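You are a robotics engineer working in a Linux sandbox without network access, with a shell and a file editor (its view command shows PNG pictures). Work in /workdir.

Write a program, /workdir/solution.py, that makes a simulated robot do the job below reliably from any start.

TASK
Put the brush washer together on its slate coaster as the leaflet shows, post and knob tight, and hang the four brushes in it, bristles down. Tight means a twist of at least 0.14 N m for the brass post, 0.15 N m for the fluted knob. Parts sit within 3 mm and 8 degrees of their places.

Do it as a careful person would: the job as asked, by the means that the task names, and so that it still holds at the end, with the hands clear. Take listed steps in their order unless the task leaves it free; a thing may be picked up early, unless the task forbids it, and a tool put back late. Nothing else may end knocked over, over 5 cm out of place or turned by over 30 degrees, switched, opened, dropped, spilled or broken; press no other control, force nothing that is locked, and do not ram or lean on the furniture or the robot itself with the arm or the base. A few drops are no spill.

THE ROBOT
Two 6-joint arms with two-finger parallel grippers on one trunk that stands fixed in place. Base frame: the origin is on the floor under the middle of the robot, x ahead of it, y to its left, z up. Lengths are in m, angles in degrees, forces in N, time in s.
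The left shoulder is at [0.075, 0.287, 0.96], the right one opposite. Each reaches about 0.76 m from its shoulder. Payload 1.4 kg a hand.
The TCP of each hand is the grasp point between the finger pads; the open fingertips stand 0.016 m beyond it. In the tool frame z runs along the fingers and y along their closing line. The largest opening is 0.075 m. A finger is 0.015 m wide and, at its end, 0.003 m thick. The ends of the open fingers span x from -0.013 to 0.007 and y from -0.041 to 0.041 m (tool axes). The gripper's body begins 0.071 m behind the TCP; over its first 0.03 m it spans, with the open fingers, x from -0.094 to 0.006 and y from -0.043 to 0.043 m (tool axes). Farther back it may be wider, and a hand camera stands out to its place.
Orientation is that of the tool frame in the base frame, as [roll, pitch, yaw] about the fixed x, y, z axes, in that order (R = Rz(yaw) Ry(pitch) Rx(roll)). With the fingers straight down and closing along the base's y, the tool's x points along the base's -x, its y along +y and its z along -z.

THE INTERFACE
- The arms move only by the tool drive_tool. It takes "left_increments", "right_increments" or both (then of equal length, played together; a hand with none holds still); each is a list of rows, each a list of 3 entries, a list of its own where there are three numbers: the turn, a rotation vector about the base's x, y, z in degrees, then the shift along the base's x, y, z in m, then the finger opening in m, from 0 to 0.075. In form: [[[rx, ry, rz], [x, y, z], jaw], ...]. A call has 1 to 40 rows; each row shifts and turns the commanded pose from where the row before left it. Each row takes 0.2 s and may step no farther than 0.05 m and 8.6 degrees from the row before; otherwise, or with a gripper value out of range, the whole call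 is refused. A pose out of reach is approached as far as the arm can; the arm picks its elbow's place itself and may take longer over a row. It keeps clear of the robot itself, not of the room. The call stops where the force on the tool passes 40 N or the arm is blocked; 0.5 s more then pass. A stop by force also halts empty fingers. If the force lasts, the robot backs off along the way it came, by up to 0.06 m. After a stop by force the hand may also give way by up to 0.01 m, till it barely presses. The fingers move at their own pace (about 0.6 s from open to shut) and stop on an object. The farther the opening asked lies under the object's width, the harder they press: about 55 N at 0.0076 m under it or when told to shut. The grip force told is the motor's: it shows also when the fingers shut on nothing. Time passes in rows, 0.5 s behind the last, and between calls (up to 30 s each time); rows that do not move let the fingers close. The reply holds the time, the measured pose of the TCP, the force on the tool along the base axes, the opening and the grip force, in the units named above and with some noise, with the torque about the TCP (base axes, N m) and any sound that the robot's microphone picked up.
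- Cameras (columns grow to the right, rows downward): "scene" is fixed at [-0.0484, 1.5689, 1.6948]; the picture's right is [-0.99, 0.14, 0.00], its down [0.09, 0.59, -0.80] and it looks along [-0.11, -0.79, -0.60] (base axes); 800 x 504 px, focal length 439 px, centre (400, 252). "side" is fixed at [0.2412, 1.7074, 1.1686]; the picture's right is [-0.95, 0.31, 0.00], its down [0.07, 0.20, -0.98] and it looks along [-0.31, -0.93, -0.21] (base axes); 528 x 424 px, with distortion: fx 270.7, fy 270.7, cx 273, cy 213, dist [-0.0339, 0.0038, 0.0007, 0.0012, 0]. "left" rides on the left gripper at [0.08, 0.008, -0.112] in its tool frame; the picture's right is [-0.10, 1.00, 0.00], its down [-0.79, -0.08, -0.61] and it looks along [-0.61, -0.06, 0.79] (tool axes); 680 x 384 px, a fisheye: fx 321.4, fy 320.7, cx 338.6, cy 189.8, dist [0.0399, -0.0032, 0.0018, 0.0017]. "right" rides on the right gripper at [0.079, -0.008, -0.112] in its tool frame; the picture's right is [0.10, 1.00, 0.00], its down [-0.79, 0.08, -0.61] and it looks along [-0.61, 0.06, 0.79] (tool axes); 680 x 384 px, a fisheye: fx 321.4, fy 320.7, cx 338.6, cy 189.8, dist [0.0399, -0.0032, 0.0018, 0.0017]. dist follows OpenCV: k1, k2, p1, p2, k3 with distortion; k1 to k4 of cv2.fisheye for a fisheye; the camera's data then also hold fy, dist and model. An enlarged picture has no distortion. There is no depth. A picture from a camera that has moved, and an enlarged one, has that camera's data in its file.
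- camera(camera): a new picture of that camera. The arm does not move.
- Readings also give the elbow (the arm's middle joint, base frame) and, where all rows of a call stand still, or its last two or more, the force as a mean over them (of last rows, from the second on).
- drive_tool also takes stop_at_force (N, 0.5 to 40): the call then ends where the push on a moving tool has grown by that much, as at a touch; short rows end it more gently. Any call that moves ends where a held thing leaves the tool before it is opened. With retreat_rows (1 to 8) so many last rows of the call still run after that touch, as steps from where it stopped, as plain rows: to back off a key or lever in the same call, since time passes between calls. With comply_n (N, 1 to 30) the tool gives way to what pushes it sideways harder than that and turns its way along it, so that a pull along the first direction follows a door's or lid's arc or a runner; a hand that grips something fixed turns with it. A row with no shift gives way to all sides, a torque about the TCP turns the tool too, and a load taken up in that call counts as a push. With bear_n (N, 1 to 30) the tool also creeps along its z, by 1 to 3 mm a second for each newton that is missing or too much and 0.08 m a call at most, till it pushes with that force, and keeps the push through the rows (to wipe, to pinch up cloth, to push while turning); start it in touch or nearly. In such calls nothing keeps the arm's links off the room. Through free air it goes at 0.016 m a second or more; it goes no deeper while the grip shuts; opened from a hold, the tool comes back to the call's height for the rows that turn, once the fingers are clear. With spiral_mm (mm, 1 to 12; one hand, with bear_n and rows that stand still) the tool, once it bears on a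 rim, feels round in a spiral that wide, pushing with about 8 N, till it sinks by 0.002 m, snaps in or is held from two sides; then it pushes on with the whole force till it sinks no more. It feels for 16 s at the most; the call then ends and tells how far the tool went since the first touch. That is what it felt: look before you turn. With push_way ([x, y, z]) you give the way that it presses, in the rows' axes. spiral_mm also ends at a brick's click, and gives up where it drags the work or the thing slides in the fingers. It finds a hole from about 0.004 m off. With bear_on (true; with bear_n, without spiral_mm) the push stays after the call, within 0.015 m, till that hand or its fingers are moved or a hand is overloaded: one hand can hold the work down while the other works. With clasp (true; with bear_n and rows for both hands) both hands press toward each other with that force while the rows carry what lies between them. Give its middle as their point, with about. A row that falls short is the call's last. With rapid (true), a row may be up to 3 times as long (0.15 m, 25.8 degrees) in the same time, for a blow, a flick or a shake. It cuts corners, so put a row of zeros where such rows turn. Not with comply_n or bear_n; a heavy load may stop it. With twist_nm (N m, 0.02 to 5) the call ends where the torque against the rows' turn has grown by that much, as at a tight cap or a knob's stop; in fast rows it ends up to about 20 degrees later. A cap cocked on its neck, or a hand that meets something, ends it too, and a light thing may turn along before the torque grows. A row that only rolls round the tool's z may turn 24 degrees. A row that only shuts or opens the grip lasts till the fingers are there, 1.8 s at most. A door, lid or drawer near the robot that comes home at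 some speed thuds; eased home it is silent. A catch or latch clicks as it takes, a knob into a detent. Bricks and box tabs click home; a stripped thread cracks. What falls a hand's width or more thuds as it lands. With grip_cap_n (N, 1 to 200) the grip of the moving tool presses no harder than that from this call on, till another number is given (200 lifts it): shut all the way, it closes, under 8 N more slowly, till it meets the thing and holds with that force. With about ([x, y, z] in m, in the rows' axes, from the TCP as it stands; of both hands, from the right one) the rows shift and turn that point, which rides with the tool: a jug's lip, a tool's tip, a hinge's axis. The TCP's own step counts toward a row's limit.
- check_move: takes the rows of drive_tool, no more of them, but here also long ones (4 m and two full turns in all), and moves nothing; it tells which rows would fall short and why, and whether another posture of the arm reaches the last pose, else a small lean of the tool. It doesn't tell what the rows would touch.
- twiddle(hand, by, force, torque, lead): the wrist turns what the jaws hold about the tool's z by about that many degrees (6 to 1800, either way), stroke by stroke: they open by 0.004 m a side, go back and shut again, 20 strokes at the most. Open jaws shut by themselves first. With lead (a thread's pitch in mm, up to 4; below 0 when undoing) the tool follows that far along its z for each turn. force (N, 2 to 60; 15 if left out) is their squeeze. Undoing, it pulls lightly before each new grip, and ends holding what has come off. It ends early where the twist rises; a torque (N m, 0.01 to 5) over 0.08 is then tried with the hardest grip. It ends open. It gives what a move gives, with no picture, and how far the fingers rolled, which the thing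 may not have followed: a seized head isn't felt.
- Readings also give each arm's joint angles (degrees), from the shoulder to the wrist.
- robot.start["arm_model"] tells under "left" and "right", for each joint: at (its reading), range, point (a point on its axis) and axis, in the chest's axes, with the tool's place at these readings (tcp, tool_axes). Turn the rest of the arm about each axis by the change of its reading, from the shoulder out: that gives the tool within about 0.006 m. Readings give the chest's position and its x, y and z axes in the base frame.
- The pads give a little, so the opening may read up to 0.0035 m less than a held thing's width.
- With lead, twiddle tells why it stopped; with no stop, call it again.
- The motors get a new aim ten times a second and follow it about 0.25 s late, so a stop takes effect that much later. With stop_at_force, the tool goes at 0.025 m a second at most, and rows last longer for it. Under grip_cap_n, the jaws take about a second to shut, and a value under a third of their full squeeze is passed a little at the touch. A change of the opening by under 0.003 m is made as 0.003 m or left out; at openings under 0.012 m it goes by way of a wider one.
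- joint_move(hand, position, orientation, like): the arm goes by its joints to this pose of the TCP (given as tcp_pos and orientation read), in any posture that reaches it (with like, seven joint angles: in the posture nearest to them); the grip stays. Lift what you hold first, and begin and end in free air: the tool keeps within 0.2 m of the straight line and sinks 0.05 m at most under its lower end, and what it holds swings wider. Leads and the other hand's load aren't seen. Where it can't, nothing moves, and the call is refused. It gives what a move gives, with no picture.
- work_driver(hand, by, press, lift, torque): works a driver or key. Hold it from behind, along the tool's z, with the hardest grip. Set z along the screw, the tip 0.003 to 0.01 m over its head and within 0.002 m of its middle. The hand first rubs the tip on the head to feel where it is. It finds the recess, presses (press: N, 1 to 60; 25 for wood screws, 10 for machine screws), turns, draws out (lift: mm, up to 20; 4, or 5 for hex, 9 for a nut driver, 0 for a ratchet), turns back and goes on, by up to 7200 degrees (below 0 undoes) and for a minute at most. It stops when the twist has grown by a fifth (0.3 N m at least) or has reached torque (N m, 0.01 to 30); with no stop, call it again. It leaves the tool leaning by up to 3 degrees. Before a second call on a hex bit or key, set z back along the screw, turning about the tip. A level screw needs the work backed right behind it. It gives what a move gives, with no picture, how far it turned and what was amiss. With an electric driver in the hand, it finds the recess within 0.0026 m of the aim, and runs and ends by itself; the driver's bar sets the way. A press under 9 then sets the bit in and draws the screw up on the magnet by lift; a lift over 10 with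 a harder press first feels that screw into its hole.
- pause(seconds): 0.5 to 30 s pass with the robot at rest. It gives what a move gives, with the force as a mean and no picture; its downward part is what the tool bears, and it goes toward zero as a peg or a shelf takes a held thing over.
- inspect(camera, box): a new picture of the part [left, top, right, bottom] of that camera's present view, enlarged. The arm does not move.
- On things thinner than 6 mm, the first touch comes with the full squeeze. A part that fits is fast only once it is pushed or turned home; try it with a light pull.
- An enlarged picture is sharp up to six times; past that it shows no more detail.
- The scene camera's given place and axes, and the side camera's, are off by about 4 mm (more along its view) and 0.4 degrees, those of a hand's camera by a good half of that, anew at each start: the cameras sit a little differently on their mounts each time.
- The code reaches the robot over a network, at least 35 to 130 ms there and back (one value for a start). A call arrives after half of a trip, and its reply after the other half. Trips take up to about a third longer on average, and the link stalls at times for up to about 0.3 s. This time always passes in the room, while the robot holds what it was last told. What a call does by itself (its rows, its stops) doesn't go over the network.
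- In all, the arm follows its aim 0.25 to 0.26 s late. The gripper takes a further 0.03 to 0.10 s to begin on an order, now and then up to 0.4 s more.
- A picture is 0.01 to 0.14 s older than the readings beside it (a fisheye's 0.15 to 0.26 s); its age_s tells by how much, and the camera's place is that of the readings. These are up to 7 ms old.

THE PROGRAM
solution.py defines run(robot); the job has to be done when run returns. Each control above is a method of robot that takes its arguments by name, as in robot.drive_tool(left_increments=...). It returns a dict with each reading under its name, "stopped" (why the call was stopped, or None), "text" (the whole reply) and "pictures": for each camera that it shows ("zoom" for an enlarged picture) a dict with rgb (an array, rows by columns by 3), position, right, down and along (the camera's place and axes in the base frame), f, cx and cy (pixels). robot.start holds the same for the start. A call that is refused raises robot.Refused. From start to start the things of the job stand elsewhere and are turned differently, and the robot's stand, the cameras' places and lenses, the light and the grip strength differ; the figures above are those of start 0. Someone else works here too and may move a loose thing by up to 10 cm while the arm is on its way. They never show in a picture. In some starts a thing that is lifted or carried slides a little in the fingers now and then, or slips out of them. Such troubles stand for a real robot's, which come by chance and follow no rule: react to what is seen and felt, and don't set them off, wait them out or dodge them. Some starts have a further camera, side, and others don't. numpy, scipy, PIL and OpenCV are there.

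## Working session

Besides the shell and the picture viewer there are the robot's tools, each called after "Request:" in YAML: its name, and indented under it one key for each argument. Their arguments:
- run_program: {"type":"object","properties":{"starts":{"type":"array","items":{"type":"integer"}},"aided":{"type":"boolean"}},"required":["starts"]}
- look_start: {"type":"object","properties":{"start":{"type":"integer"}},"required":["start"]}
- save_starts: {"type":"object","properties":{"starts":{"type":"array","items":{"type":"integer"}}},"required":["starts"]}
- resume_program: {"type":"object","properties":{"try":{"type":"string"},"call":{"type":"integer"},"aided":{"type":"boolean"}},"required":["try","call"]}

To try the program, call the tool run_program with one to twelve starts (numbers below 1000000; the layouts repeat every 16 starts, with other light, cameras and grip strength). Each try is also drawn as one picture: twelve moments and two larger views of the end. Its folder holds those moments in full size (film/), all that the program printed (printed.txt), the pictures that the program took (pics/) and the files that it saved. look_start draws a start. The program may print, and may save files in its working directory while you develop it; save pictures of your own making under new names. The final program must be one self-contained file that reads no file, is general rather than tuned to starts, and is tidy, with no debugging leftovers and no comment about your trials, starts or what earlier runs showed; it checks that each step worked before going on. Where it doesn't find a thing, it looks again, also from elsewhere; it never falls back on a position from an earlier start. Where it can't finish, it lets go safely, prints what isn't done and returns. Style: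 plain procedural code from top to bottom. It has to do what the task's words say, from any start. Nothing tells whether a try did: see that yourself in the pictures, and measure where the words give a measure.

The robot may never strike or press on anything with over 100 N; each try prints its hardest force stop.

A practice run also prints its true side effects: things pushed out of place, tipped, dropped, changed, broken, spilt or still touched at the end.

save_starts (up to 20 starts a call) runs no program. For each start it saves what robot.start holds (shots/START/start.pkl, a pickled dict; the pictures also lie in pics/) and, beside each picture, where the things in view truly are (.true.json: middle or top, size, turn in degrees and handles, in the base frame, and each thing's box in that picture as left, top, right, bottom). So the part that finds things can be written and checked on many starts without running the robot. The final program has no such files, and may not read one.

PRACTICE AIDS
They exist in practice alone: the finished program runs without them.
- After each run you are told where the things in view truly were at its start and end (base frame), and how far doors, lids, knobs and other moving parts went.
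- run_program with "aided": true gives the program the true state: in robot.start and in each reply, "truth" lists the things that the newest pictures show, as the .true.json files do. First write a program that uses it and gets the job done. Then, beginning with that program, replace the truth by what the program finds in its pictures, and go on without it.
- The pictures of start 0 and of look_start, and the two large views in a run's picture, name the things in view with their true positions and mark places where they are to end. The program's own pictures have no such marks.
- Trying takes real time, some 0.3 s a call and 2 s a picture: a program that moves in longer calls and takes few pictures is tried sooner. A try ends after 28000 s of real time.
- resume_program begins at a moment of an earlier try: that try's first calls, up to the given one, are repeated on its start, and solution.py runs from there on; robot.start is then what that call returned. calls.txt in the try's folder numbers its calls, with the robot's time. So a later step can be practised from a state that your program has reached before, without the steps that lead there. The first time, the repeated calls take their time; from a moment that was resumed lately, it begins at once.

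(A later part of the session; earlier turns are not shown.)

```bash
cd /workdir && cat src/30_shapes.py src/40_vision.py
```

```text
# ---------------------------------------------------------------- drawings of the parts (mm)

def turned(profile, tubes, x=0, y=0, smooth=()):
    """A turned part: the corners (radius, height) of its profile, and tubes (inner, outer, foot, top) as its body."""
    return {"circles": [(x, y, r, z) for i, (r, z) in enumerate(profile) if i not in smooth],
            "cones": [(x, y, *a, *b) for a, b in zip(profile, profile[1:]) if b[1] > a[1]],
            "tubes": [(x, y, *tube) for tube in tubes], "lines": []}


def joined(*shapes):
    return {key: [item for shape in shapes for item in shape.get(key, [])]
            for key in ("circles", "cones", "tubes", "lines")}


def stud(foot, top):
    return turned([(3.88, foot), (3.85, top - 11), (3.75, top - 1.65), (3, top)],
                  [(0, 3.9, foot, top - 1.6), (0, 3, foot, top)])


def hexagon(radius, foot, top):
    corners = [(radius * np.cos(a), radius * np.sin(a)) for a in np.radians(np.arange(7) * 60)]
    return {"lines": [((*a, top), (*b, top)) for a, b in zip(corners, corners[1:])]
            + [((*a, foot), (*b, foot)) for a, b in zip(corners, corners[1:])]
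            + [((*a, foot), (*a, top)) for a in corners[:6]], "tubes": [(0, 0, 0, radius * 0.93, foot, top)]}


RINGS = [(28, 0), (0, 28), (-28, 0), (0, -28)]
SHAPES = {
    "coaster": turned([(68, 1), (68, 16), (66, 23), (49, 23), (47, 16)],
                      [(0, 68, 0, 16), (49, 66, 0, 23)]),
    "pot": joined(turned([(46, 1.8), (46, 56), (42.9, 56), (42.9, 4)], [(43, 46, 0, 56), (0, 46, 0, 4)]), stud(4, 55)),
    "sieve": turned([(40.5, 0), (40.5, 9), (9, 9), (9, 40), (4.5, 40)], [(0, 40.5, 0, 9), (4.5, 9, 0, 40)]),
    "post": joined(hexagon(8.97, 0, 52), stud(52, 85)),
    "block": turned([], [(11, 25, 0, 24)]),
    "holder": joined(turned([(11, 0), (11, 22), (4.5, 22)], [(4.5, 11, 0, 22)], smooth=[0]),
                     *[turned([(10.5, 0), (10.5, 10), (6, 10)], [(5.5, 10.5, 0, 10)], x, y) for x, y in RINGS],
                     {"tubes": [(x * 0.52, y * 0.52, 0, 5, 0, 9) for x, y in RINGS]}),
    "knob": turned([(4, 0), (13, 0), (13, 13), (12, 17)], [(0, 13, 0, 13), (0, 12, 0, 17)]),
    "brush": turned([(0.5, 0), (3.65, 12), (3.8, 22.5), (4.55, 53), (4.55, 76), (6.4, 76), (6.4, 115), (4, 166)],
                    [(0, 3.7, 12, 53), (0, 4.55, 53, 76), (0, 6.4, 76, 115), (0, 5, 115, 140), (0, 4, 140, 170)],
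                    smooth=[0, 1, 6, 7]),
}
SYMMETRY = {"post": 60, "holder": 90}
FINGER_CORNERS = np.array([[5.3, 2.7, 15.8], [5.7, 7.5, -12], [5.7, 20, -42], [4.7, 0.2, 15.9], [-6.7, 0.1, 15.1],
                           [-25.1, 0.4, -7.7], [-53.6, 2.7, -38]])
FINGER_EDGES = [(0, 1), (1, 2), (3, 4), (4, 5), (5, 6), (0, 3)]
FINGER_BLOCKS = [[(x, y, z) for z, back, thick in levels for x in (6.8, back) for y in (-0.7, thick)]
                 for levels in (((17, -7.5, 3.6), (-12, -31, 8.5)), ((-12, -31, 8.5), (-42, -61, 22)),
                                ((-42, -61, 22), (-72, -96, 26)))]
BODY_BLOCKS = [list(itertools.product((-95, 7), (-45, 45), (-84, -58))),
               list(itertools.product((-76, -12), (-32, 32), (-200, -84)))]
FINGER_FACES = [np.unique(ConvexHull(block).equations.round(6), axis=0) for block in FINGER_BLOCKS]
BODY_FACES = [np.unique(ConvexHull(block).equations.round(6), axis=0) for block in BODY_BLOCKS]


def kind(name):
    return name.split()[0]


def shape_of(name):
    if kind(name) == "fingers":
        half = S[THINGS[name]["on"]]["width"] / MM / 2
        return joined({"lines": [tuple((FINGER_CORNERS[i] + [0, half, 0]) * [1, side, 1] for i in edge)
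                                 for side in (1, -1) for edge in FINGER_EDGES]})
    return SHAPES[kind(name)]


def outline(shape, eye, step):
    """Points and tangents along the edges of a shape and along its sides as seen from eye."""
    points, tangents, lines = [], [], list(shape["lines"])
    for x, y, r, z in shape["circles"]:
        a = np.linspace(0, 2 * np.pi, int(max(8, 2 * np.pi * r / step)), endpoint=False)
        points.append(np.stack([x + r * np.cos(a), y + r * np.sin(a), z + 0 * a], 1))
        tangents.append(np.stack([-np.sin(a), np.cos(a), 0 * a], 1))
    for x, y, r0, z0, r1, z1 in shape["cones"]:
        cosine = (r0 + (r1 - r0) / (z1 - z0) * (eye[2] - z0)) / (np.hypot(eye[0] - x, eye[1] - y) + 1e-9)
        if abs(cosine) < 1:
            for a in np.arctan2(eye[1] - y, eye[0] - x) + np.arccos(cosine) * vec(-1, 1):
                lines.append([(x + r * np.cos(a), y + r * np.sin(a), z) for r, z in ((r0, z0), (r1, z1))])
    for a, b in lines:
        way = np.subtract(b, a)
        count = int(max(1, norm(way) / step))
        points.append(a + np.outer((np.arange(count) + 0.5) / count, way))
        tangents.append(np.tile(unit(way), (count, 1)))
    return np.concatenate(points), np.concatenate(tangents)


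def behind_tubes(tubes, points, eye, shrink):
    ray = eye - points
    rise = np.where(abs(ray[:, 2]) < 1e-9, 1e-9, ray[:, 2])
    flat = ray[:, 0] ** 2 + ray[:, 1] ** 2 + 1e-9
    hidden = np.zeros(len(points), bool)
    for x, y, inner, outer, foot, top in tubes:
        ends = (foot + shrink - points[:, 2]) / rise, (top - shrink - points[:, 2]) / rise
        px, py = points[:, 0] - x, points[:, 1] - y
        nearest = -(px * ray[:, 0] + py * ray[:, 1]) / flat
        miss = (px * px + py * py) / flat - nearest ** 2
        half = np.sqrt(np.maximum((outer - shrink) ** 2 / flat - miss, 0))
        enter = np.maximum(np.maximum(np.minimum(*ends), 0), nearest - half)
        leave = np.minimum(np.minimum(np.maximum(*ends), 1), nearest + half)
        half = np.sqrt(np.maximum((inner + shrink) ** 2 / flat - miss, 0)) if inner else -1
        hidden |= (leave > enter) & ((enter < nearest - half) | (leave > nearest + half))
    return hidden


def behind_block(faces, points, eye):
    height, slope = points @ faces[:, :3].T + faces[:, 3], (eye - points) @ faces[:, :3].T + 1e-12
    enter = np.where(slope < 0, -height / slope, 0).max(1)
    leave = np.where(slope > 0, -height / slope, 1).min(1)
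    return np.minimum(leave, 1) > np.maximum(enter, 0)


def behind_hand(points, eye, width):
    """Which points a hand hides; all in its tool frame, in mm."""
    hidden = np.zeros(len(points), bool)
    for faces in BODY_FACES:
        hidden |= behind_block(faces, points, eye)
    for side, faces in itertools.product((1, -1), FINGER_FACES):
        hidden |= behind_block(faces, *(v * [1, side, 1] - [0, width / 2, 0] for v in (points, eye)))
    return hidden


def unhidden(points, scene, shrink):
    """Which points no thing hides; the points and the scene's poses are in the camera's frame."""
    shown = np.ones(len(points), bool)
    for name, Z in scene.items():
        local = apply(inv(Z), points[shown]) / MM, inv(Z)[:3, 3] / MM
        if kind(name) == "fingers":
            shown[shown] = ~behind_hand(*local, S[THINGS[name]["on"]]["width"] / MM)
        else:
            shown[shown] = ~behind_tubes(shape_of(name)["tubes"], *local, shrink)
    return shown


def visible_outline(name, scene, step):
    """The part of a thing's outline that nothing hides."""
    Z, shape = scene[name], shape_of(name)
    eye = inv(Z)[:3, 3] / MM
    points, tangents = outline(shape, eye, step)
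    if kind(name) == "fingers":
        inner = abs(points[:, 1]) < abs(points[:, 1]).min() + 3
        shown = ~inner | (points[:, 2] > 15.5) | ((points[:, 1] - eye[1]) * np.sign(points[:, 1]) > 3)
    else:
        shown = ~behind_tubes(shape["tubes"], points, eye, 0.35)
        shown[shown] = unhidden(apply(Z, points[shown] * MM), {key: Y for key, Y in scene.items() if key != name}, 0.2)
    return points[shown] * MM, tangents[shown]


# ---------------------------------------------------------------- measuring in pictures

SLIDE = spread([0.15, 3, 0.15], [2, 0, 2])


def pixels(pic, points):
    """Where points of the camera's frame fall in its picture."""
    if pic.get("model") == "fisheye":
        r = np.hypot(points[..., 0], points[..., 1]) + 1e-12
        t, k = np.arctan2(r, points[..., 2]), pic["dist"]
        scale = t * np.polyval([k[3], k[2], k[1], k[0], 1], t * t) / r
    else:
        scale = 1 / np.maximum(points[..., 2], 1e-3)
    return np.stack([pic["cx"] - 0.5 + pic["f"] * scale * points[..., 0],
                     pic["cy"] - 0.5 + pic.get("fy", pic["f"]) * scale * points[..., 1]], -1)


def inside(pic, u, border=4):
    return ((u > border) & (u < vec(*pic["rgb"].shape[1::-1]) - 1 - border)).all(-1)


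def sample(image, u, how=cv2.INTER_LINEAR):
    u = u.astype(np.float32)
    return cv2.remap(image, u[..., 0], u[..., 1], how)


def prepared(pic):
    """Adds the picture's log brightness, its grain, and a field that tells which way its edges run."""
    pic = dict(pic)
    pic["log"] = cv2.GaussianBlur(np.log(pic["rgb"].astype(np.float32) + 20), (0, 0), 0.9)
    gx, gy = cv2.Sobel(pic["log"], -1, 1, 0) / 8, cv2.Sobel(pic["log"], -1, 0, 1) / 8
    xx, xy, yy = (gx * gx).sum(2), (gx * gy).sum(2), (gy * gy).sum(2)
    pic["grain"] = max(0.004, float(np.sqrt(np.median(xx + yy))))
    pic["field"] = np.dstack([xx - yy, 2 * xy]) / (xx + yy + (3 * pic["grain"]) ** 2)[..., None]
    return pic


def projected(pic, Z, points, tangents):
    """Pixels and normals of the outline points in the picture, and their slopes by the thing's pose."""
    seen = apply(Z, points)
    u = pixels(pic, seen)
    keep = inside(pic, u) & (seen[:, 2] > 0.01)
    seen, u, points, tangents = seen[keep], u[keep], points[keep], tangents[keep]
    D = np.stack([(pixels(pic, seen + 1e-5 * Z[:3, i]) - u) / 1e-5 for i in range(3)], -1)
    along = np.einsum("nij,nj->ni", D, tangents)
    normals = along[:, ::-1] * [-1, 1] / (np.linalg.norm(along, axis=1, keepdims=True) + 1e-9)
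    return u, normals, np.concatenate([np.cross(points[:, None], D), D], -1)


def outline_step(pic, Z):
    return norm(Z[:3, 3]) / MM * (2 / pic["f"] + 0.6 / 321)


def edges_in(pic, name, scene):
    return projected(pic, scene[name], *visible_outline(name, scene, outline_step(pic, scene[name])))


def edge_votes(field, u, normals):
    v = sample(field, u)
    return v[..., 0] * (normals[:, 0] ** 2 - normals[:, 1] ** 2) + v[..., 1] * 2 * normals[:, 0] * normals[:, 1]


def nearest_edges(pic, u, normals, reach):
    """How far along each normal the likeliest edge lies, and how far it can be trusted."""
    steps = np.arange(-np.ceil(reach) - 2, np.ceil(reach) + 2.01, 0.5)
    along = normals[:, ::-1] * [1, -1]
    strips = [sample(pic["log"], (u + side * along)[:, None] + steps[:, None] * normals[:, None], cv2.INTER_CUBIC)
              for side in (-1.5, 0, 1.5)]
    profile = sum(strips) / 3
    slope, steps = np.linalg.norm(profile[:, 2:] - profile[:, :-2], axis=2), steps[2:-2]
    a, b, c = slope[:, :-2], slope[:, 1:-1], slope[:, 2:]
    merit = ((b >= a) & (b > c)) * b / (b + 6 * pic["grain"]) * np.exp(-(steps / reach) ** 2)
    pick = np.arange(len(u)), merit.argmax(1)
    a, b, c = a[pick], b[pick], c[pick]
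    trust = (merit[pick] > 0) * b ** 4 / (b ** 4 + (1.8 * pic["grain"]) ** 4)
    return (steps[pick[1]] + 0.25 * (a - c) / np.minimum(a - 2 * b + c, -1e-9)) * (trust > 0), trust


def rough_fit(pic, u, normals, slopes, prior):
    """Searches the few ways in which the outline may lie far off; gives the step and what stays open."""
    root = matrix_root(prior)
    _, size, ways = np.linalg.svd(np.einsum("ni,nij->nj", normals, slopes) @ root / np.sqrt(len(u)), False)
    count = min(3, int((size > 1.2).sum()))
    if count == 0:
        return np.zeros(6), 0.0
    few = slice(None, None, len(u) // 250 + 1)
    ways, step = root @ ways[:count].T, max(1.0, (np.prod(7 * size[:count]) / 12000) ** (1 / count))
    best, span = np.zeros(count), 3.5 * size[:count]
    for _ in range(2):
        axes = [np.arange(-np.ceil(s / step), np.ceil(s / step) + 1) * step / k for s, k in zip(span, size)]
        grid = best + np.stack(np.meshgrid(*axes), -1).reshape(-1, count)
        moved = u[few] + np.einsum("nij,gj->gni", slopes[few] @ ways, grid)
        votes = edge_votes(cv2.GaussianBlur(pic["field"], (0, 0), 0.9 * step), moved, normals[few]).mean(1)
        best = grid[(votes * np.exp(-0.02 * (grid ** 2).sum(1))).argmax()]
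        span, step = np.full(count, 2 * step), max(1.0, step / 2.5)
    return ways @ best, step + (size[count] if count < len(size) else 0)


def fit(pic, names, scene, prior, y):
    """Fits the outlines of things together, from a first guess y; gives their poses and how well each matches."""
    scene, start = dict(scene), [scene[name] for name in names]
    blocks = [slice(6 * i, 6 * i + 6) for i in range(len(names))]
    doubt, reach, zoom = prior * (0.15 if y.any() else 1), 0.0, pic["f"] / 321

    def place():
        for name, Z, k in zip(names, start, blocks):
            scene[name] = Z @ expo(y[k])

    place()
    for name, k in zip(names, blocks):
        u, normals, slopes = edges_in(pic, name, scene)
        if len(u) > 15:
            step, vague = rough_fit(pic, u, normals, slopes, doubt[k, k])
            A = np.einsum("ni,nij->nj", normals, slopes) / np.sqrt(len(u)) / 2
            gain = doubt[:, k] @ np.linalg.inv(np.eye(6) + A.T @ A @ doubt[k, k]) @ A.T @ A
            y = y + doubt[:, k] @ np.linalg.solve(doubt[k, k], step)
            doubt, reach = doubt - gain @ doubt[k], max(reach, vague)
            place()
    last = 1.2 + 0.15 * zoom
    first = min(12, last + 1 + 1.5 * reach)
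    for turn, reach in enumerate(np.append(np.geomspace(first, last, 7), [last, last])):
        if turn % 4 == 0:
            outlines = [visible_outline(name, scene, outline_step(pic, scene[name])) for name in names]
        rows, match = [], {}
        dev = {}  # dev
        for name, k, line in zip(names, blocks, outlines):
            u, normals, slopes = projected(pic, scene[name], *line)
            off, trust = nearest_edges(pic, u, normals, reach) if len(u) else (np.zeros(0), np.zeros(0))
            A = np.zeros((len(u), len(y)))
            A[:, k] = np.einsum("ni,nij->nj", normals, slopes)
            rows.append((A, off, trust))
            good = trust * (abs(off) < 0.6 * last)
            match[name] = float(good.mean()) if len(u) > 25 else 0.0
            dev[name] = (u, good)  # dev
        A, off, trust = (np.concatenate(column) for column in zip(*rows))
        step = np.zeros(len(y))
        for _ in range(4):
            weight = trust / (1 + ((off - A @ step) / (0.35 * reach)) ** 2) / (0.6 + 0.15 * zoom) ** 2
            H = A.T @ (A * weight[:, None])
            doubt = prior @ np.linalg.inv(np.eye(len(y)) + H @ prior)
            step = doubt @ (A.T @ (weight * off) + H @ y) - y
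        y = y + step
        place()
    surprise = float(y @ np.linalg.solve(prior, y))
    DEV["points"] = dev  # dev
    return {"poses": [scene[name] for name in names], "doubt": doubt, "match": match,
            "surprise": surprise, "dev": dev,  # dev
            "merit": sum(match.values()) - surprise / 200}


def scene_from(hand):
    view = inv(pose("camera " + hand))
    return {name: view @ pose(name) for name in THINGS if kind(name) != "camera" and known(name)}


def drawing_error(Z):
    """What a fit may be off by however sharp the picture: a little turn and shift, more along the view."""
    sight = inv(Z)[:3, 3]
    floor = np.diag(spread(0.06, 0.04) ** 2)
    floor[3:, 3:] += np.outer(sight, sight) * 0.002 ** 2
    return floor


def best_fit(hand, pic, names, tries=6):
    """Fits things where the filter expects them and, till all match well, from other poses that it allows."""
    expected, G = relative(names, "camera " + hand)
    floor = block_diag(*map(drawing_error, expected))
    prior, scene, results = G @ S["P"] @ G.T + floor, scene_from(hand), []
    for attempt in range(tries):
        guess = matrix_root(prior) @ np.random.default_rng(attempt).normal(size=len(prior)) * (attempt > 0)
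        results.append(dict(fit(pic, names, scene, prior, guess), floor=floor))
        if min(results[-1]["match"].values()) > 0.72:
            break
    dump_case(hand, pic, names, results)  # dev
    return max(results, key=lambda result: result["merit"])


def in_view(hand, pic, name):
    return known(name) and len(edges_in(pic, name, scene_from(hand))[0]) > 25


def measure(hand, pic, names, tries=6):
    """Updates the filter with those of the things that the picture shows where they may be; gives their names."""
    names = [name for name in names if in_view(hand, pic, name)]
    held = [name for name in names if THINGS[name]["on"] in SIDE and name in STEPS]
    while names:
        result = best_fit(hand, pic, names, tries)
        show(hand, pic, names, result)  # dev
        worst = min(names, key=result["match"].get)
        if held and (result["match"][held[0]] < 0.68 or result["surprise"] > 45):
            loosen(held[0], 2 * SLIDE, pose(THINGS[held[0]]["on"]))
            held = []
        elif result["match"][worst] > 0.53:
            fuse(names, "camera " + hand, result["poses"], result["floor"], result["doubt"])
            against_truth(names)  # dev
            break
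        else:
            names.remove(worst)
    return names


def measure_turn(hand, pic, name):
    """Finds how a part of known place is turned about its axis; tells whether it was seen."""
    def merit(turn):
        THINGS[name]["at"] = at @ frame(rz(turn))
        return best_fit(hand, pic, [name], 1)["merit"] if in_view(hand, pic, name) else 0

    before, at = remembered(), THINGS[name]["at"]
    loosen(name, spread([0, 0, 5], 0))
    merit(max(wrap(np.arange(0, SYMMETRY[name], 10), SYMMETRY[name]), key=merit))
    if measure(hand, pic, [name]):
        return True
    recall(before)
    return False


def measure_parts(hand, pic, names):
    """Measures parts, and allows for those that aren't round having turned; gives the names of those seen."""
    seen = measure(hand, pic, names)
    return seen + [name for name in names if name in SYMMETRY and name not in seen and measure_turn(hand, pic, name)]


def camera_pose(pic):
    u, _, vt = np.linalg.svd(np.stack([pic["right"], pic["down"], pic["along"]], 1))
    return frame(u @ vt, pic["position"])


def take_picture(hand, points=None):
    """The hand camera's whole view, or an enlarged part of it around some points of the room."""
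    if points is None:
        reply = S["robot"].camera(camera=hand)
    else:
        u = pixels(S[hand]["lens"], apply(inv(pose("camera " + hand)), points))
        low, high = np.clip(u.min(0), 0, [680, 384]), np.clip(u.max(0), 0, [680, 384])
        size = int(np.clip((high - low).max() + 14, 114, 380))
        corner = np.clip((low + high - size) / 2, 0, vec(680, 384) - size).astype(int)
        reply = S["robot"].inspect(camera=hand, box=[int(v) for v in (*corner, *(corner + size))])
    pic = reply["pictures"][hand if points is None else "zoom"]
    DEV["truth"] = reply.get("truth")  # dev
    note_reading(hand, camera_pose(pic) @ inv(S[hand]["mount"]))
    return prepared(pic)


def extent(name, margin=0.0):
    """Points that enclose a thing."""
    shape = shape_of(name)
    a = np.radians(np.arange(0, 360, 45))
    points = [(x + (r + margin) * np.cos(t), y + (r + margin) * np.sin(t), z)
              for x, y, _, r, foot, top in shape["tubes"] for z in (foot - margin, top + margin) for t in a]
    return apply(pose(name), np.array(points) * MM)


def doubt_of(name, viewer):
    """By how much the place of a thing may be off as a viewer sees it (one standard deviation)."""
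    G = relative([name], viewer)[1][3:]
    return float(np.sqrt(np.linalg.eigvalsh(G @ S["P"] @ G.T)[-1]))


def close_up(hand, name):
    return take_picture(hand, extent(name, 3 + 2 * doubt_of(name, "camera " + hand) / MM))


def look(hand, name):
    """Measures a thing in an enlarged picture; tells whether it was seen."""
    return bool(measure_parts(hand, close_up(hand, name), [name]))
```

```bash
cd /workdir && cat src/45_clearance.py src/50_motion.py
```

```text
# ---------------------------------------------------------------- keeping clear

def beads(corners, step, radius=0.0):
    """Balls (x, y, z, radius) along a line through corners."""
    points = np.concatenate([np.linspace(a, b, int(norm(np.subtract(b, a)) / step) + 1, endpoint=False)
                             for a, b in zip(corners, corners[1:])] + [corners[-1:]])
    return np.column_stack([points, np.full(len(points), radius)])


FINGER_SIDE = [(6, 24, -66), (6, 24, -50), (6, 13, -29), (6, 7.5, -12), (6, 2.7, 16), (-7, 2.7, 16), (-28, 8, -8),
               (-45, 13, -27), (-66, 20, -43), (-94, 24, -52), (-94, 24, -66)]
FINGER_BALLS = np.concatenate([beads(FINGER_SIDE, 7), beads([(x, 0, z) for x, _, z in FINGER_SIDE], 7),
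                               beads([(-82, 12, -59), (-6, 12, -59)], 13, 12)]) * MM
BODY_BALLS = np.concatenate([
    beads([(x, y, -81) for x, y in ((-83, -33), (-83, 33), (-5, 33), (-5, -33), (-83, -33))], 17, 12),
    beads([(-44, 0, -100), (-44, 0, -172)], 19, 31), beads([(-5, 0, -123), (65, 0, -123)], 15, 9),
    [[-80, 0, -98, 18], [86, 0, -118, 24]]]) * MM
BAR_FRONT, BAR_TOP, MAST_RADIUS = 0.163, 0.892, 0.035


def moved_balls(T, balls):
    return np.column_stack([apply(T, balls[:, :3]), balls[:, 3]])


def hand_balls(T, jaw):
    finger = FINGER_BALLS + [0, jaw / 2, 0, 0]
    return moved_balls(T, np.concatenate([BODY_BALLS, finger, finger * [1, -1, 1, 1]]))


def link_balls(hand, T):
    """The upper arm with its foot, and the forearm with the wrist."""
    points, axes, _ = chain(hand, joints(hand, T))
    bend, motor = (points[2] + points[3]) / 2 + 0.02 * UP, points[4] + 0.065 * SIDE[hand] * axes[4]
    return (beads([points[0] - 0.06 * UP, points[1], points[2]], 0.04, 0.042),
            np.concatenate([beads([points[2], bend, points[3]], 0.04, 0.044),
                            beads([points[3], motor, points[4]], 0.03, 0.037)]))


def thing_balls(name, T):
    balls = []
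    for x, y, _, r, foot, top in shape_of(name)["tubes"]:
        if r > 8:
            a = np.linspace(0, 2 * np.pi, int(r / 2) + 4)
            balls += [np.column_stack([x + r * np.cos(a), y + r * np.sin(a), z + 0 * a, 0 * a]) for z in (foot, top)]
        else:
            balls.append(beads([(x, y, foot), (x, y, top)], 8, r))
    return moved_balls(T, np.concatenate(balls) * MM)


def gap_between(a, b):
    return float((np.linalg.norm(a[:, None, :3] - b[:, :3], axis=2) - a[:, 3:] - b[:, 3]).min())


def gap_to_thing(balls, name, T):
    if np.linalg.norm(balls[:, :3] - T[:3, 3], axis=1).min() > 0.25:
        return 0.1
    p = apply(inv(T), balls[:, :3])
    x, y, inner, outer, foot, top = (np.array(shape_of(name)["tubes"]) * MM).T[:, :, None]
    r = np.hypot(p[:, 0] - x, p[:, 1] - y)
    across = np.maximum(r - outer, np.where(inner > 0.02, inner - r, -1))
    along = np.maximum(foot - p[:, 2], p[:, 2] - top)
    gap = np.hypot(np.maximum(across, 0), np.maximum(along, 0)) + np.minimum(np.maximum(across, along), 0)
    return float((gap - balls[:, 3]).min())


def surroundings(hand, without=(), other_arm=True):
    """What a hand has to keep clear of: the poses of the parts and the balls of the other arm."""
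    other = OTHER[hand]
    things = {name: pose(name) for name, thing in THINGS.items() if kind(name) in SHAPES
              and (name == "coaster" or not thing["lost"]) and name not in (*without, S[hand]["holds"])}
    arm = np.concatenate([hand_balls(pose(other), 0.075)[::3], moved_balls(pose(other), BODY_BALLS),
                          *link_balls(other, pose(other))])
    return {"things": things, "arm": arm if other_arm else None}


def gap_to_trunk(balls):
    """The gap to the bar that carries the arms, and to the mast on it."""
    bar = np.maximum(balls[:, 0] - BAR_FRONT, balls[:, 2] - BAR_TOP)
    return float((np.minimum(bar, np.hypot(balls[:, 0], balls[:, 1]) - MAST_RADIUS) - balls[:, 3]).min())


def clearance(hand, T, jaw, room, load=None):
    """The least gap that the hand at T and its load (balls) leave to anything, and to poses where it got stuck."""
    balls, (upper, fore) = hand_balls(T, jaw), link_balls(hand, T)
    body, as_read = balls[:len(BODY_BALLS)], chain(hand, posture(hand, T))[2] @ inv(T)
    gaps = [gap_between(balls, upper) - 0.005, gap_between(body[-1:], fore), gap_to_trunk(moved_balls(as_read, balls))]
    gaps += [max(norm((T - B)[:3, 3]), norm((T - B)[:3, :3]) / 20) - 0.02 for B in S[hand]["barred"]]
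    balls = np.concatenate([balls, fore] + ([] if load is None else [moved_balls(T, load)]))
    gaps += [(balls[:, 2] - balls[:, 3]).min() - TABLE, gap_to_trunk(balls)]
    gaps += [gap_to_thing(balls, name, at) for name, at in room["things"].items()]
    if room["arm"] is not None:
        gaps.append(gap_between(np.concatenate([body, balls[len(body)::6], fore]), room["arm"]) - 0.02)
    return min(gaps)


def load_of(hand):
    name = S[hand]["holds"]
    return thing_balls(name, inv(pose(hand)) @ pose(name)) if name else None


# ---------------------------------------------------------------- moving

def tool_reading(reply, hand):
    roll, pitch, yaw = reply[hand + "_orientation"]
    return frame(rz(yaw) @ ry(pitch) @ rx(roll), reply[hand + "_tcp_pos"])


def take_reply(reply):
    S["reply"] = reply
    for hand in SIDE:
        note_reading(hand, tool_reading(reply, hand))
        S[hand]["width"] = max(0.0, reply[hand + "_gripper_width"])
    return reply


def in_steps(hand, poses, step, turn):
    """The poses with as many more between them as a row's limits, and a nearly stretched arm, call for."""
    fine = poses[:1]
    stretch = [1 / np.sin(np.radians(np.clip(joints(hand, T)[2] - FOREARM_RISE, 12, 90))) for T in poses]
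    for A, B, change in zip(poses, poses[1:], np.diff(stretch)):
        spin = np.degrees(norm(rotvec(B[:3, :3] @ A[:3, :3].T)))
        count = int(np.ceil(max(1, norm(B[:3, 3] - A[:3, 3]) / step, spin / turn, abs(change) / 0.12)))
        fine += [between(A, B, (i + 1) / count) for i in range(count)]
    return fine


def drive(hand, poses, jaw=None, rest=0, step=0.04, turn=8.4, **options):
    """Sends the commanded pose (as it reads) through poses, and then lets it rest for some rows."""
    arm = S[hand]
    arm["jaw"] = arm["jaw"] if jaw is None else float(np.clip(jaw, 0, 0.075))
    poses = in_steps(hand, [arm["aim"]] + poses, step, turn)
    poses += poses[-1:] * rest
    dev_leaflet(hand, poses)  # dev
    rows = [[np.degrees(rotvec(B[:3, :3] @ A[:3, :3].T)).tolist(), (B - A)[:3, 3].tolist(), arm["jaw"]]
            for A, B in zip(poses, poses[1:])]
    for first in range(0, len(rows), 40):
        reply = take_reply(S["robot"].drive_tool(**{hand + "_increments": rows[first:first + 40]}, **options))
        arm["aim"] = poses[min(first + 40, len(rows))]
        note_text(reply)  # dev
        short = re.search(r"as far as the arm can: row (\d+)", reply["text"])
        if reply["stopped"]:
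            for side in SIDE:
                S[side]["aim"] = S[side]["read"]
            if "left the tool" not in reply["stopped"]:
                arm["barred"].append(pose(hand))
            raise Trouble(reply["stopped"])
        if short:
            row = first + int(short[1])
            arm["barred"].append(true_tool(hand, poses[row])[0])
            arm["aim"] = between(poses[row - 1], poses[row], 0.5)
            if norm((arm["aim"] - arm["read"])[:3, 3]) < 0.03:
                arm["aim"] = arm["read"]
            raise Trouble("a pose was out of reach of the %s arm" % hand)


def set_jaw(hand, jaw):
    drive(hand, [], jaw, rest=1)


def move(hand, T, jaw=None, step=0.02, **options):
    """Goes straight to a true pose."""
    drive(hand, [reading_for(hand, T)], jaw, step=step, **options)


def nudge(hand, way, spin=(0, 0, 0), point=None, **options):
    """Shifts the command by way and turns it by spin about a point."""
    aim = S[hand]["aim"]
    lever = np.zeros(3) if point is None else pose(hand)[:3, 3] - point
    drive(hand, [frame(rot(spin) @ aim[:3, :3], aim[:3, 3] + way + np.cross(spin, lever))], step=0.008, **options)


def settle(hand, T, within=0.8 * MM, point=(0, 0, 0), tries=5, height=1.0):
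    """Makes up for the joints' friction till a point of the tool's frame is where T would have it."""
    for turn in range(tries + 1):
        now = pose(hand)
        way, spin = apply(T, point) - apply(now, point), rotvec(T[:3, :3] @ now[:3, :3].T)
        done = norm(way * [1, 1, 1 / height]) < within and norm(spin) < np.radians(1.2)
        if done or turn == tries or norm(S[hand]["aim"][:3, 3] - S[hand]["read"][:3, 3]) > 0.02:
            return done
        nudge(hand, way, spin * (norm(spin) > np.radians(0.6)), apply(now, point))


def by_joints(hand, stops):
    """Poses along straight lines in joint space through the stops."""
    poses, foot = [], S[hand]["mounting"]
    for A, B in zip(stops, stops[1:]):
        a, b = joints(hand, inv(foot) @ A), joints(hand, inv(foot) @ B)
        count = int(max(norm(B[:3, 3] - A[:3, 3]) / 0.028, abs(b - a).max() / 6.5,
                        np.degrees(norm(rotvec(B[:3, :3] @ A[:3, :3].T))) / 7)) + 1
        poses += [foot @ chain(hand, a + (b - a) * (i + 1) / count)[2] for i in range(count)]
    return poses


def raised(hand, T, height):
    """The pose at least so high, and drawn in as far as the arm's reach needs."""
    for back in np.arange(0, 0.2, 0.015):
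        way = max(0, height - T[2, 3]) * UP - back * rz(azimuth(hand, T[:3, 3]))[:, 0]
        if slack(hand, shift(*way) @ T) > min(5, slack(hand, T) - 1):
            return shift(*way) @ T
    return T


def detours(hand, start, goal):
    """Stops on the way: none, then ever higher ones, then ones ever farther aside over the near part of the table."""
    yield []
    for z in np.arange(min(start[2, 3], goal[2, 3]) + 0.02, 1.1, 0.025):
        yield [raised(hand, start, z), raised(hand, goal, z)]
    first, last = raised(hand, start, 0.93), raised(hand, goal, 0.93)
    a, b = joints(hand, first), joints(hand, last)
    for aside in np.random.default_rng(0).normal(size=(400, 6)) * np.linspace(8, 40, 400)[:, None]:
        way = [chain(hand, a + (b - a) * t + aside)[2] for t in (0.25, 0.75)]
        if all(slack(hand, T) > 4 and T[2, 3] > 0.9 and T[0, 3] < 0.5 and T[2, 2] < 0 for T in way):
            yield [first, *way, last]


def route(hand, goal, jaw, margin=0.02):
    """The simplest way to the goal that keeps the margin, or failing that the clearest one; None if there is none."""
    start, room, load = pose(hand), surroundings(hand), load_of(hand)
    ends = [(T, clearance(hand, T, jaw, room, load)) for T in (start, goal)]
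    best = -0.6 * margin, None
    for way in detours(hand, start, goal):
        poses, worst = by_joints(hand, [start] + way + [goal]), 1
        for T in poses[::3] + poses[1::3] + poses[2::3]:
            wanted = min([margin] + [gap - 0.002 + 0.15 * norm(T[:3, 3] - end[:3, 3]) for end, gap in ends])
            worst = min(worst, clearance(hand, T, jaw, room, load) - wanted)
            if worst < best[0]:
                break
        if worst >= 0:
            return poses
        best = max(best, (worst, poses), key=cost)
    log("  no clear route", best[0])  # dev
    return best[1]


def park_pose(hand):
    return frame(attitude(45 * SIDE[hand], 20), vec(0.3, 0.53 * SIDE[hand], 1.0))


def park(hand):
    travel(hand, [park_pose(hand)], may_park=False)


def travel(hand, goals, jaw=None, may_park=True):
    """Takes the hand through free air to the first of some true poses that it can get to; the other arm makes way."""
    width = S[hand]["width"] if jaw is None else max(jaw, S[hand]["width"])
    for goal in goals:
        arm_only = dict(surroundings(hand), things={})
        if may_park and any(
                clearance(hand, T, width, arm_only) < min(0.03, clearance(hand, T, width, dict(arm_only, arm=None)))
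                for T in by_joints(hand, [pose(hand), goal])[::-2]):
            park(OTHER[hand])
        poses = route(hand, goal, width)
        if poses:
            return drive(hand, [reading_for(hand, T) for T in poses], jaw, rest=1, step=0.05)
    raise Trouble("no clear way for the %s arm" % hand)


def begin(robot):
    S.clear()
    THINGS.clear()
    S.update(robot=robot, x=np.zeros(0), P=np.zeros((0, 0)), bare=0)
    for hand, side in SIDE.items():
        read, pic = tool_reading(robot.start, hand), robot.start["pictures"][hand]
        S[hand] = {"states": new_states(ARM_SPREAD), "read": read, "aim": read, "jaw": 0.075, "holds": None,
                   "barred": [], "lens": {key: value for key, value in pic.items() if key != "rgb"},
                   "mount": inv(read) @ camera_pose(pic)}
        along = unit([-0.609, -0.0597 * side, 0.791])
        down = unit(np.cross(along, [-0.0975 * side, 0.9952, 0]))
        mount = frame(np.stack([np.cross(down, along), down, along], 1), [0.0795, 0.0077 * side, -0.1121])
        put("camera " + hand, hand, mount, spread(0.2, [1.5, 1.5, 3.2]))
        put("fingers " + hand, hand, np.eye(4), np.zeros(6))
    anchor_room()
    take_reply(robot.start)
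```

```bash
cd /workdir && cat src/55_finding.py src/60_handling.py
```

```text
# ---------------------------------------------------------------- finding things

LOOKOUTS = [vec(x, y * side, TABLE) for x, y in ((0.42, 0.1), (0.42, 0.4), (0.27, 0.1), (0.56, 0.2), (0.27, 0.4),
                                                 (0.54, 0.45)) for side in (1, -1)]
CELL = 0.003
GRID = np.stack(np.meshgrid(np.arange(0.1, 0.9, CELL), np.arange(-0.8, 0.8, CELL), [TABLE]), -1)[:, :, 0]
# How a part's colour differs from the table's (log red over green, log green over blue) and by how much that varies,
# then in mm the radius of its patch of colour and the height of that patch along its axis.
LOOKS = {"coaster": (-0.17, -0.22, 0.13, 66, 20), "pot": (-0.15, -0.22, 0.15, 48, 50),
         "sieve": (-0.12, -0.2, 0.13, 38, 9), "holder": (0.73, -0.13, 0.3, 32, 8), "post": (0.22, 0.78, 0.3, 16, 45),
         "brush": (-0.44, -0.64, 0.3, 12, 116), "knob": (-0.1, -0.21, 0.13, 14, 10)}


def views(hand, point, slant, room):
    """Poses over the near part of the table from which a hand's camera sees a point over the fingertips, best first."""
    options, tilts = [], slant + vec(-30, -15, 0, 15)
    for turn, tilt, distance in itertools.product(range(-90, 91, 15), tilts, (0.26, 0.32, 0.38, 0.46)):
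        R = attitude(azimuth(hand, point) + turn, tilt)
        eye = point - distance * R @ ry(-22)[:, 2]
        T = frame(R, eye - R @ THINGS["camera " + hand]["at"][:3, 3])
        if T[2, 3] > 0.9 and T[0, 3] < 0.52 and slack(hand, T) > 6 and clearance(hand, T, 0.075, room) > 0.03:
            blocked = max(0, 0.04 - gap_between(beads([eye, point], 0.02), room["arm"]))
            options.append((distance / 0.1 + blocked / 0.008 + (turn / 60) ** 2 + ((tilt - slant) / 20) ** 2, T))
    return sorted(options, key=cost)


def watch(point, slant):
    """Points the camera of a free hand at a point; gives that hand, or None."""
    for hand in sorted(SIDE, key=lambda side: -SIDE[side] * point[1]):
        options = [] if S[hand]["holds"] else views(hand, point, slant, surroundings(hand))
        if options:
            travel(hand, [T for _, T in options[:4]], 0.075)
            return hand


def likeness(tint, colour, vague):
    return np.exp(-(((tint - colour) / vague) ** 2).sum(2) ** 2)


def table_map(hand, pic):
    """The picture's colours laid out on the table, less the table's own, and where nothing known hides it."""
    points = apply(inv(pose("camera " + hand)), GRID)
    u = pixels(pic, points)
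    seen = inside(pic, u, 8) & (np.linalg.norm(points, axis=2) < 0.6)
    seen[seen] = unhidden(points[seen], scene_from(hand), -4)
    tint = -np.diff(sample(pic["log"], u), axis=2)
    middle = seen & (abs(GRID[..., 0] - 0.42) < 0.14) & (abs(GRID[..., 1]) < 0.55)
    return tint - np.median(tint[middle] if middle.sum() > 500 else tint.reshape(-1, 2), axis=0), seen


def patches(tint, seen, name):
    """Points of the table behind patches that look like a part, each with its long way, likeliest first."""
    def share(image, inner, outer):
        steps = np.arange(-int(outer * MM / CELL), int(outer * MM / CELL) + 1) * CELL / MM
        r = np.hypot(steps, steps[:, None])
        ring = (r >= inner) & (r <= outer)
        total, weight = (cv2.filter2D(v.astype(np.float32), -1, ring / ring.sum()) for v in (image, seen))
        return total / np.maximum(weight, 0.6)

    *colour, vague, radius, _ = LOOKS[kind(name)]
    own = likeness(tint, colour, vague) * seen + 1e-9
    merit = share(own, 0, radius) * share(likeness(tint, 0, 0.14) * seen, radius + 8, radius + 25)
    least = max(0.15, 0.6 * merit.max())
    for _ in range(4):
        point = GRID[np.unravel_index(merit.argmax(), merit.shape)]
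        if merit.max() < least:
            break
        near = np.linalg.norm(GRID - point, axis=2) < radius * MM + 0.018
        way = heading(np.linalg.eigh(np.cov(GRID[near].T, aweights=own[near]))[1][:, -1])
        if kind(name) in ("post", "brush"):
            near = (abs((GRID - point) @ rz(way)) < [0.08, 0.018, 1]).all(2)
            point = np.average(GRID[near], 0, own[near])
        merit[near] = 0
        yield point, way


def rests(name, way):
    """The ways in which a part may stand or lie: how it is turned, the height of its foot in mm, and how unlikely."""
    upright = [rz(turn) for turn in range(0, SYMMETRY.get(name, 1), 15)]
    lying = [rz(way + turn) @ ry(90) for turn in (0, 180)]
    if name == "post":
        return [(R, 5, 0) for R in upright] + [(R @ rz(30), 8, 0.05) for R in lying]
    if name == "knob":
        return [(np.eye(3), 0, 0), (rx(180), 17, 0.08)] + [(rz(turn) @ ry(90), 13, 0.08) for turn in range(0, 360, 30)]
    return [(R, 15, 0) for R in lying] if kind(name) == "brush" else [(R, 0, 0) for R in upright]


def suppose(hand, name, point, way, R, foot):
    """Takes a part to rest where the camera sees it in front of a point of the table."""
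    eye, middle = pose("camera " + hand)[:3, 3], R[:, 2] * LOOKS[kind(name)][4] * MM
    point = point + (eye - point) * (foot * MM + middle[2]) / (eye[2] - TABLE)
    put(name, None, frame(R, point - middle), spread(0, 0))
    loosen(name, spread(0, [50, 50, 0]), frame())
    pin(skew(unit(apply(inv(pose(name)), eye))) @ relative([name], "camera " + hand)[1][3:], MM)
    turn = 6 * (name in SYMMETRY or abs(R[2, 2]) < 0.5)
    slim = kind(name) in ("post", "brush")
    loosen(name, spread([1.5, 1.5, turn], [10, 2, 5]) if slim else spread([0.1, 0.1, turn], [4, 4, 0.15]),
           frame(rz(way), point))
    if name == "post" and R[2, 2] > 0.5:
        put("block", name, shift(z=-0.006), spread(0, 0))
        attach("block", None)


def discover(hand, pic, name, shown):
    """Looks all over a picture for a part whose place isn't known, and tries each likely patch in a close-up."""
    def merit(rest, picture):
        recall(before)
        suppose(hand, name, point, way, *rest[:2])
        scene = scene_from(hand)
        whole = len(visible_outline(name, {name: scene[name]}, outline_step(picture, scene[name]))[0])
        if len(edges_in(picture, name, scene)[0]) < max(25, shown * whole):
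            return 0
        return best_fit(hand, picture, [name], 1)["merit"] - rest[2]

    before = remembered()
    for point, way in patches(*table_map(hand, pic), name):
        if merit(max(rests(name, way), key=lambda rest: merit(rest, pic)), pic) > 0.33:
            zoom = close_up(hand, name)
            merit(max(rests(name, way), key=lambda rest: merit(rest, zoom)), zoom)
            if min(best_fit(hand, zoom, [name])["match"].values()) > 0.62 and measure(hand, zoom, [name]):
                log("found", name, pose(name)[:3, 3] / MM, pose(name)[:3, 2])  # dev
                return
            show(hand, zoom, [name], best_fit(hand, zoom, [name]))  # dev
    recall(before)


def search(names, first=()):
    """Looks from one place after another, always at the points first, till all these parts are found."""
    for count, (slant, point) in enumerate(itertools.product((0, 25, 45), [*first, *LOOKOUTS])):
        if count >= len(first) and all(map(known, names)):
            return
        hand = watch(point, slant)
        if hand:
            pic = take_picture(hand)
            measure(hand, pic, ["fingers " + hand], 1)
            measure(hand, pic, [name for name in ["coaster"] + STEPS if known(name) and not THINGS[name]["on"]], 1)
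            tint, seen = table_map(hand, pic)
            S["bare"] = S["bare"] + seen * (likeness(tint, 0, 0.2) - 0.5)
            for name in names:
                if not known(name):
                    discover(hand, pic, name, 0.8 - slant / 80 - 0.3 * (name == "coaster"))
    raise Trouble("could not find the " + ", the ".join(name for name in names if not known(name)))


def survey():
    """Measures each camera against its own fingers, and finds all parts."""
    for hand in filter(None, [watch(point, 0) for point in LOOKOUTS[:2]]):
        measure(hand, take_picture(hand), ["fingers " + hand])
        measure(hand, take_picture(hand, apply(pose(hand), [(0, 0.045, 0.01), (0, -0.045, 0.01)])), ["fingers " + hand])
    search(["coaster", "pot", "sieve", "holder", "post", *BRUSHES, "knob"], LOOKOUTS[:4])


# ---------------------------------------------------------------- planning how to carry a part

# Per part, in mm: its width in the grip, the fingers' play round it, how far beyond the TCP its axis lies,
# and the height of that point (of the holder and the knob: of the fingertips).
GRIP = {"pot": (8, 24, 4, 46), "sieve": (18, 20, 6, 32), "post": (16, 22, 4, 40), "holder": (22, 22, 8, 12),
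        "knob": (26, 22, 8, 2.5), "brush": (11.5, 16, 7, 134)}
# What it sits on, and in mm: at what height, at what height it first meets it, and at what height it is let go.
SEAT = {"pot": ("coaster", 16, 23, 16), "sieve": ("pot", 4, 56, 4), "post": ("pot", 44, 55, 49),
        "holder": ("post", 52, 85, 52), "knob": ("post", 74, 85, 81), "brush": ("holder", -66, 10, -61)}
# What is measured together with it.
LANDMARKS = {"pot": ["coaster"], "sieve": ["pot", "coaster"], "post": ["pot", "coaster"], "holder": ["post", "pot"],
             "knob": ["pot", "coaster"], "brush": ["holder", "pot"]}


def opening(name):
    width, play = GRIP[kind(name)][:2]
    return (width + play) * MM


def grasp(name, lean, spin):
    """The tool's pose in a part's frame, its fingers leaning so far from the part's axis."""
    depth, height = GRIP[kind(name)][2:]
    if kind(name) in ("holder", "knob"):
        height += (16 - depth) * np.cos(np.radians(lean)) + 6 * abs(np.sin(np.radians(lean)))
    return frame(attitude(spin, lean), (0, 0, height * MM)) @ shift(z=-depth * MM)


def off_table(name, T):
    """The tool's pose, raised a little if the fingertips would touch the table."""
    corners = apply(T, [(x, y * (opening(name) / 2 + 0.003), 0.016) for x in (0.006, -0.007) for y in (-1, 1)])
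    return shift(z=float(np.clip(TABLE + 1.2 * MM - corners[:, 2].min(), 0, 0.008))) @ T


def grip_pose(name, at, lean, spin):
    return off_table(name, at @ grasp(name, lean, spin))


def seat(name, lift=0.0):
    """Where a part belongs, or that far above."""
    on, height = SEAT[kind(name)][:2]
    x, y = RINGS[THINGS[name]["ring"]] if kind(name) == "brush" else (0, 0)
    return pose(on) @ shift(x * MM, y * MM, height * MM + lift)


def entry(name):
    return (SEAT[kind(name)][2] - SEAT[kind(name)][1]) * MM


def release(name):
    return (SEAT[kind(name)][3] - SEAT[kind(name)][1]) * MM


def withdrawn(T):
    return shift(z=0.02) @ T @ shift(z=-0.03)


def cost_of(hand, poses, jaw, room):
    """How awkward it is to pass through these poses; infinite where it can't be done."""
    free = gap = 1e3
    for T in poses:
        free = min(free, slack(hand, T))
        if free < 3:
            return np.inf
    for T in poses:
        gap = min(gap, clearance(hand, T, jaw, room))
        if gap < 0.001:
            return np.inf
    q = joints(hand, poses[0])
    return max(0, 16 - free) / 6 + max(0, 0.012 - gap) / 0.006 + (q[5] / 80) ** 2 + ((q[4] - 90) / 50) ** 2


def leans(name, at):
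    if at[2, 2] > 0.7 and kind(name) != "brush":
        return range(10, 65, 5)
    return range(20 if at[2, 2] > 0.3 else 55, 130, 5)


def best_take(hand, name, at, lean, room):
    """The cost and the spin of the best way to take a part that is at a pose."""
    options = [(np.inf, 0)]
    level = heading(at[2, :2] * -1)
    for spin in range(30, 390, 60) if name == "post" and at[2, 2] > 0.7 else level + np.arange(0, 360, 15):
        T = grip_pose(name, at, lean, spin)
        if T[2, 2] < -0.4 and abs(T[2, 1]) < 0.3:
            poses = [T, T @ shift(z=-0.03), T @ shift(z=-0.06), shift(z=0.04) @ T]
            options.append((cost_of(hand, poses, opening(name), room) + (T[2, 1] / 0.25) ** 2, spin))
    return min(options)


def best_give(hand, name, G, room):
    """The cost of the best way to put a part in its place when it is held at G, and the pose above that place."""
    options = []
    for yaw in range(0, 360, 15):
        T = frame(rz(yaw), seat(name, release(name))[:3, 3]) @ G
        poses = [T, shift(z=entry(name) - release(name) + 0.02) @ T, withdrawn(T)]
        options.append((cost_of(hand, poses, (GRIP[kind(name)][0] + 10) * MM, room), poses[1]))
    return min(options, key=cost)


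def lean_cost(name, lean):
    return ((lean - (65 if kind(name) == "brush" else 20)) / 25) ** 2


def give_costs(name):
    rooms = {hand: surroundings(hand, [name], other_arm=False) for hand in SIDE}
    return {(hand, lean): best_give(hand, name, grasp(name, lean, 0), rooms[hand])[0] + lean_cost(name, lean)
            for hand in SIDE for lean in leans(name, pose(name))}


def plan_carry(name, at, gives):
    """The cost, hand, lean and spin of the best way to carry a part from a pose to its place."""
    best = np.inf, None, None, None
    for (hand, lean), give in sorted(gives.items(), key=lambda item: item[1]):
        if give < best[0]:
            take, spin = best_take(hand, name, at, lean, surroundings(hand, [name], other_arm=False))
            best = min(best, (take + give, hand, lean, spin), key=cost)
    return best


def on_table(name, R, x, y):
    """The pose of a part that rests on the table, turned so, with its grip over a point."""
    at = frame(R, vec(x, y, 0) - R[:, 2] * GRIP[kind(name)][3] * MM)
    balls = thing_balls(name, at)
    return shift(z=TABLE - (balls[:, 2] - balls[:, 3]).min()) @ at


def free_spots(hand, name, R, G):
    """Places on the table where a hand can put down a part that it holds at G, best first, with their costs."""
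    room, now, spots = surroundings(hand, [name], other_arm=False), pose(name), []
    bare = cv2.distanceTransform((S["bare"] > 0).astype(np.uint8), cv2.DIST_L2, 3) * CELL
    for x, y, turn in itertools.product(np.arange(0.27, 0.52, 0.04), np.arange(-0.52, 0.53, 0.04), range(0, 360, 30)):
        at = on_table(name, rz(turn) @ R, x, y)
        T = at @ G
        if slack(hand, T) > 8 and slack(hand, shift(z=0.04) @ T) > 8:
            balls = thing_balls(name, at)
            gap = min([sample(bare, (balls[None, :, :2] - GRID[0, 0, :2]) / CELL).min()]
                      + [gap_to_thing(balls, *item) for item in room["things"].items()])
            if gap > 0.02:
                q = joints(hand, T)
                spots.append((max(0, 0.05 - gap) / 0.02 + norm((at - now)[:2, 3]) / 0.4 + (q[5] / 90) ** 2, at))
    return sorted(spots, key=cost)


def plan_relay(name, gives):
    """The cost, hand, lean and spin for taking a part, and where to put it down for a better grip."""
    best = np.inf, None, None, None, None
    for hand in SIDE:
        room = surroundings(hand, [name], other_arm=False)
        take, spin, lean = min(best_take(hand, name, pose(name), lean, room) + (lean,)
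                               for lean in leans(name, pose(name)))
        if take < best[0]:
            G = inv(pose(name)) @ grip_pose(name, pose(name), lean, spin)
            spots = free_spots(hand, name, pose(name)[:3, :3], G)
            few = dict(sorted(gives.items(), key=lambda item: item[1])[:6])
            for total, at in spots[::len(spots) // 60 + 1]:
                total += take + cost_of(hand, [off_table(name, at @ G)], opening(name), room)
                if total + min(few.values()) < best[0]:
                    best = min(best, (total + plan_carry(name, at, few)[0], hand, lean, spin, at), key=cost)
    return best
```

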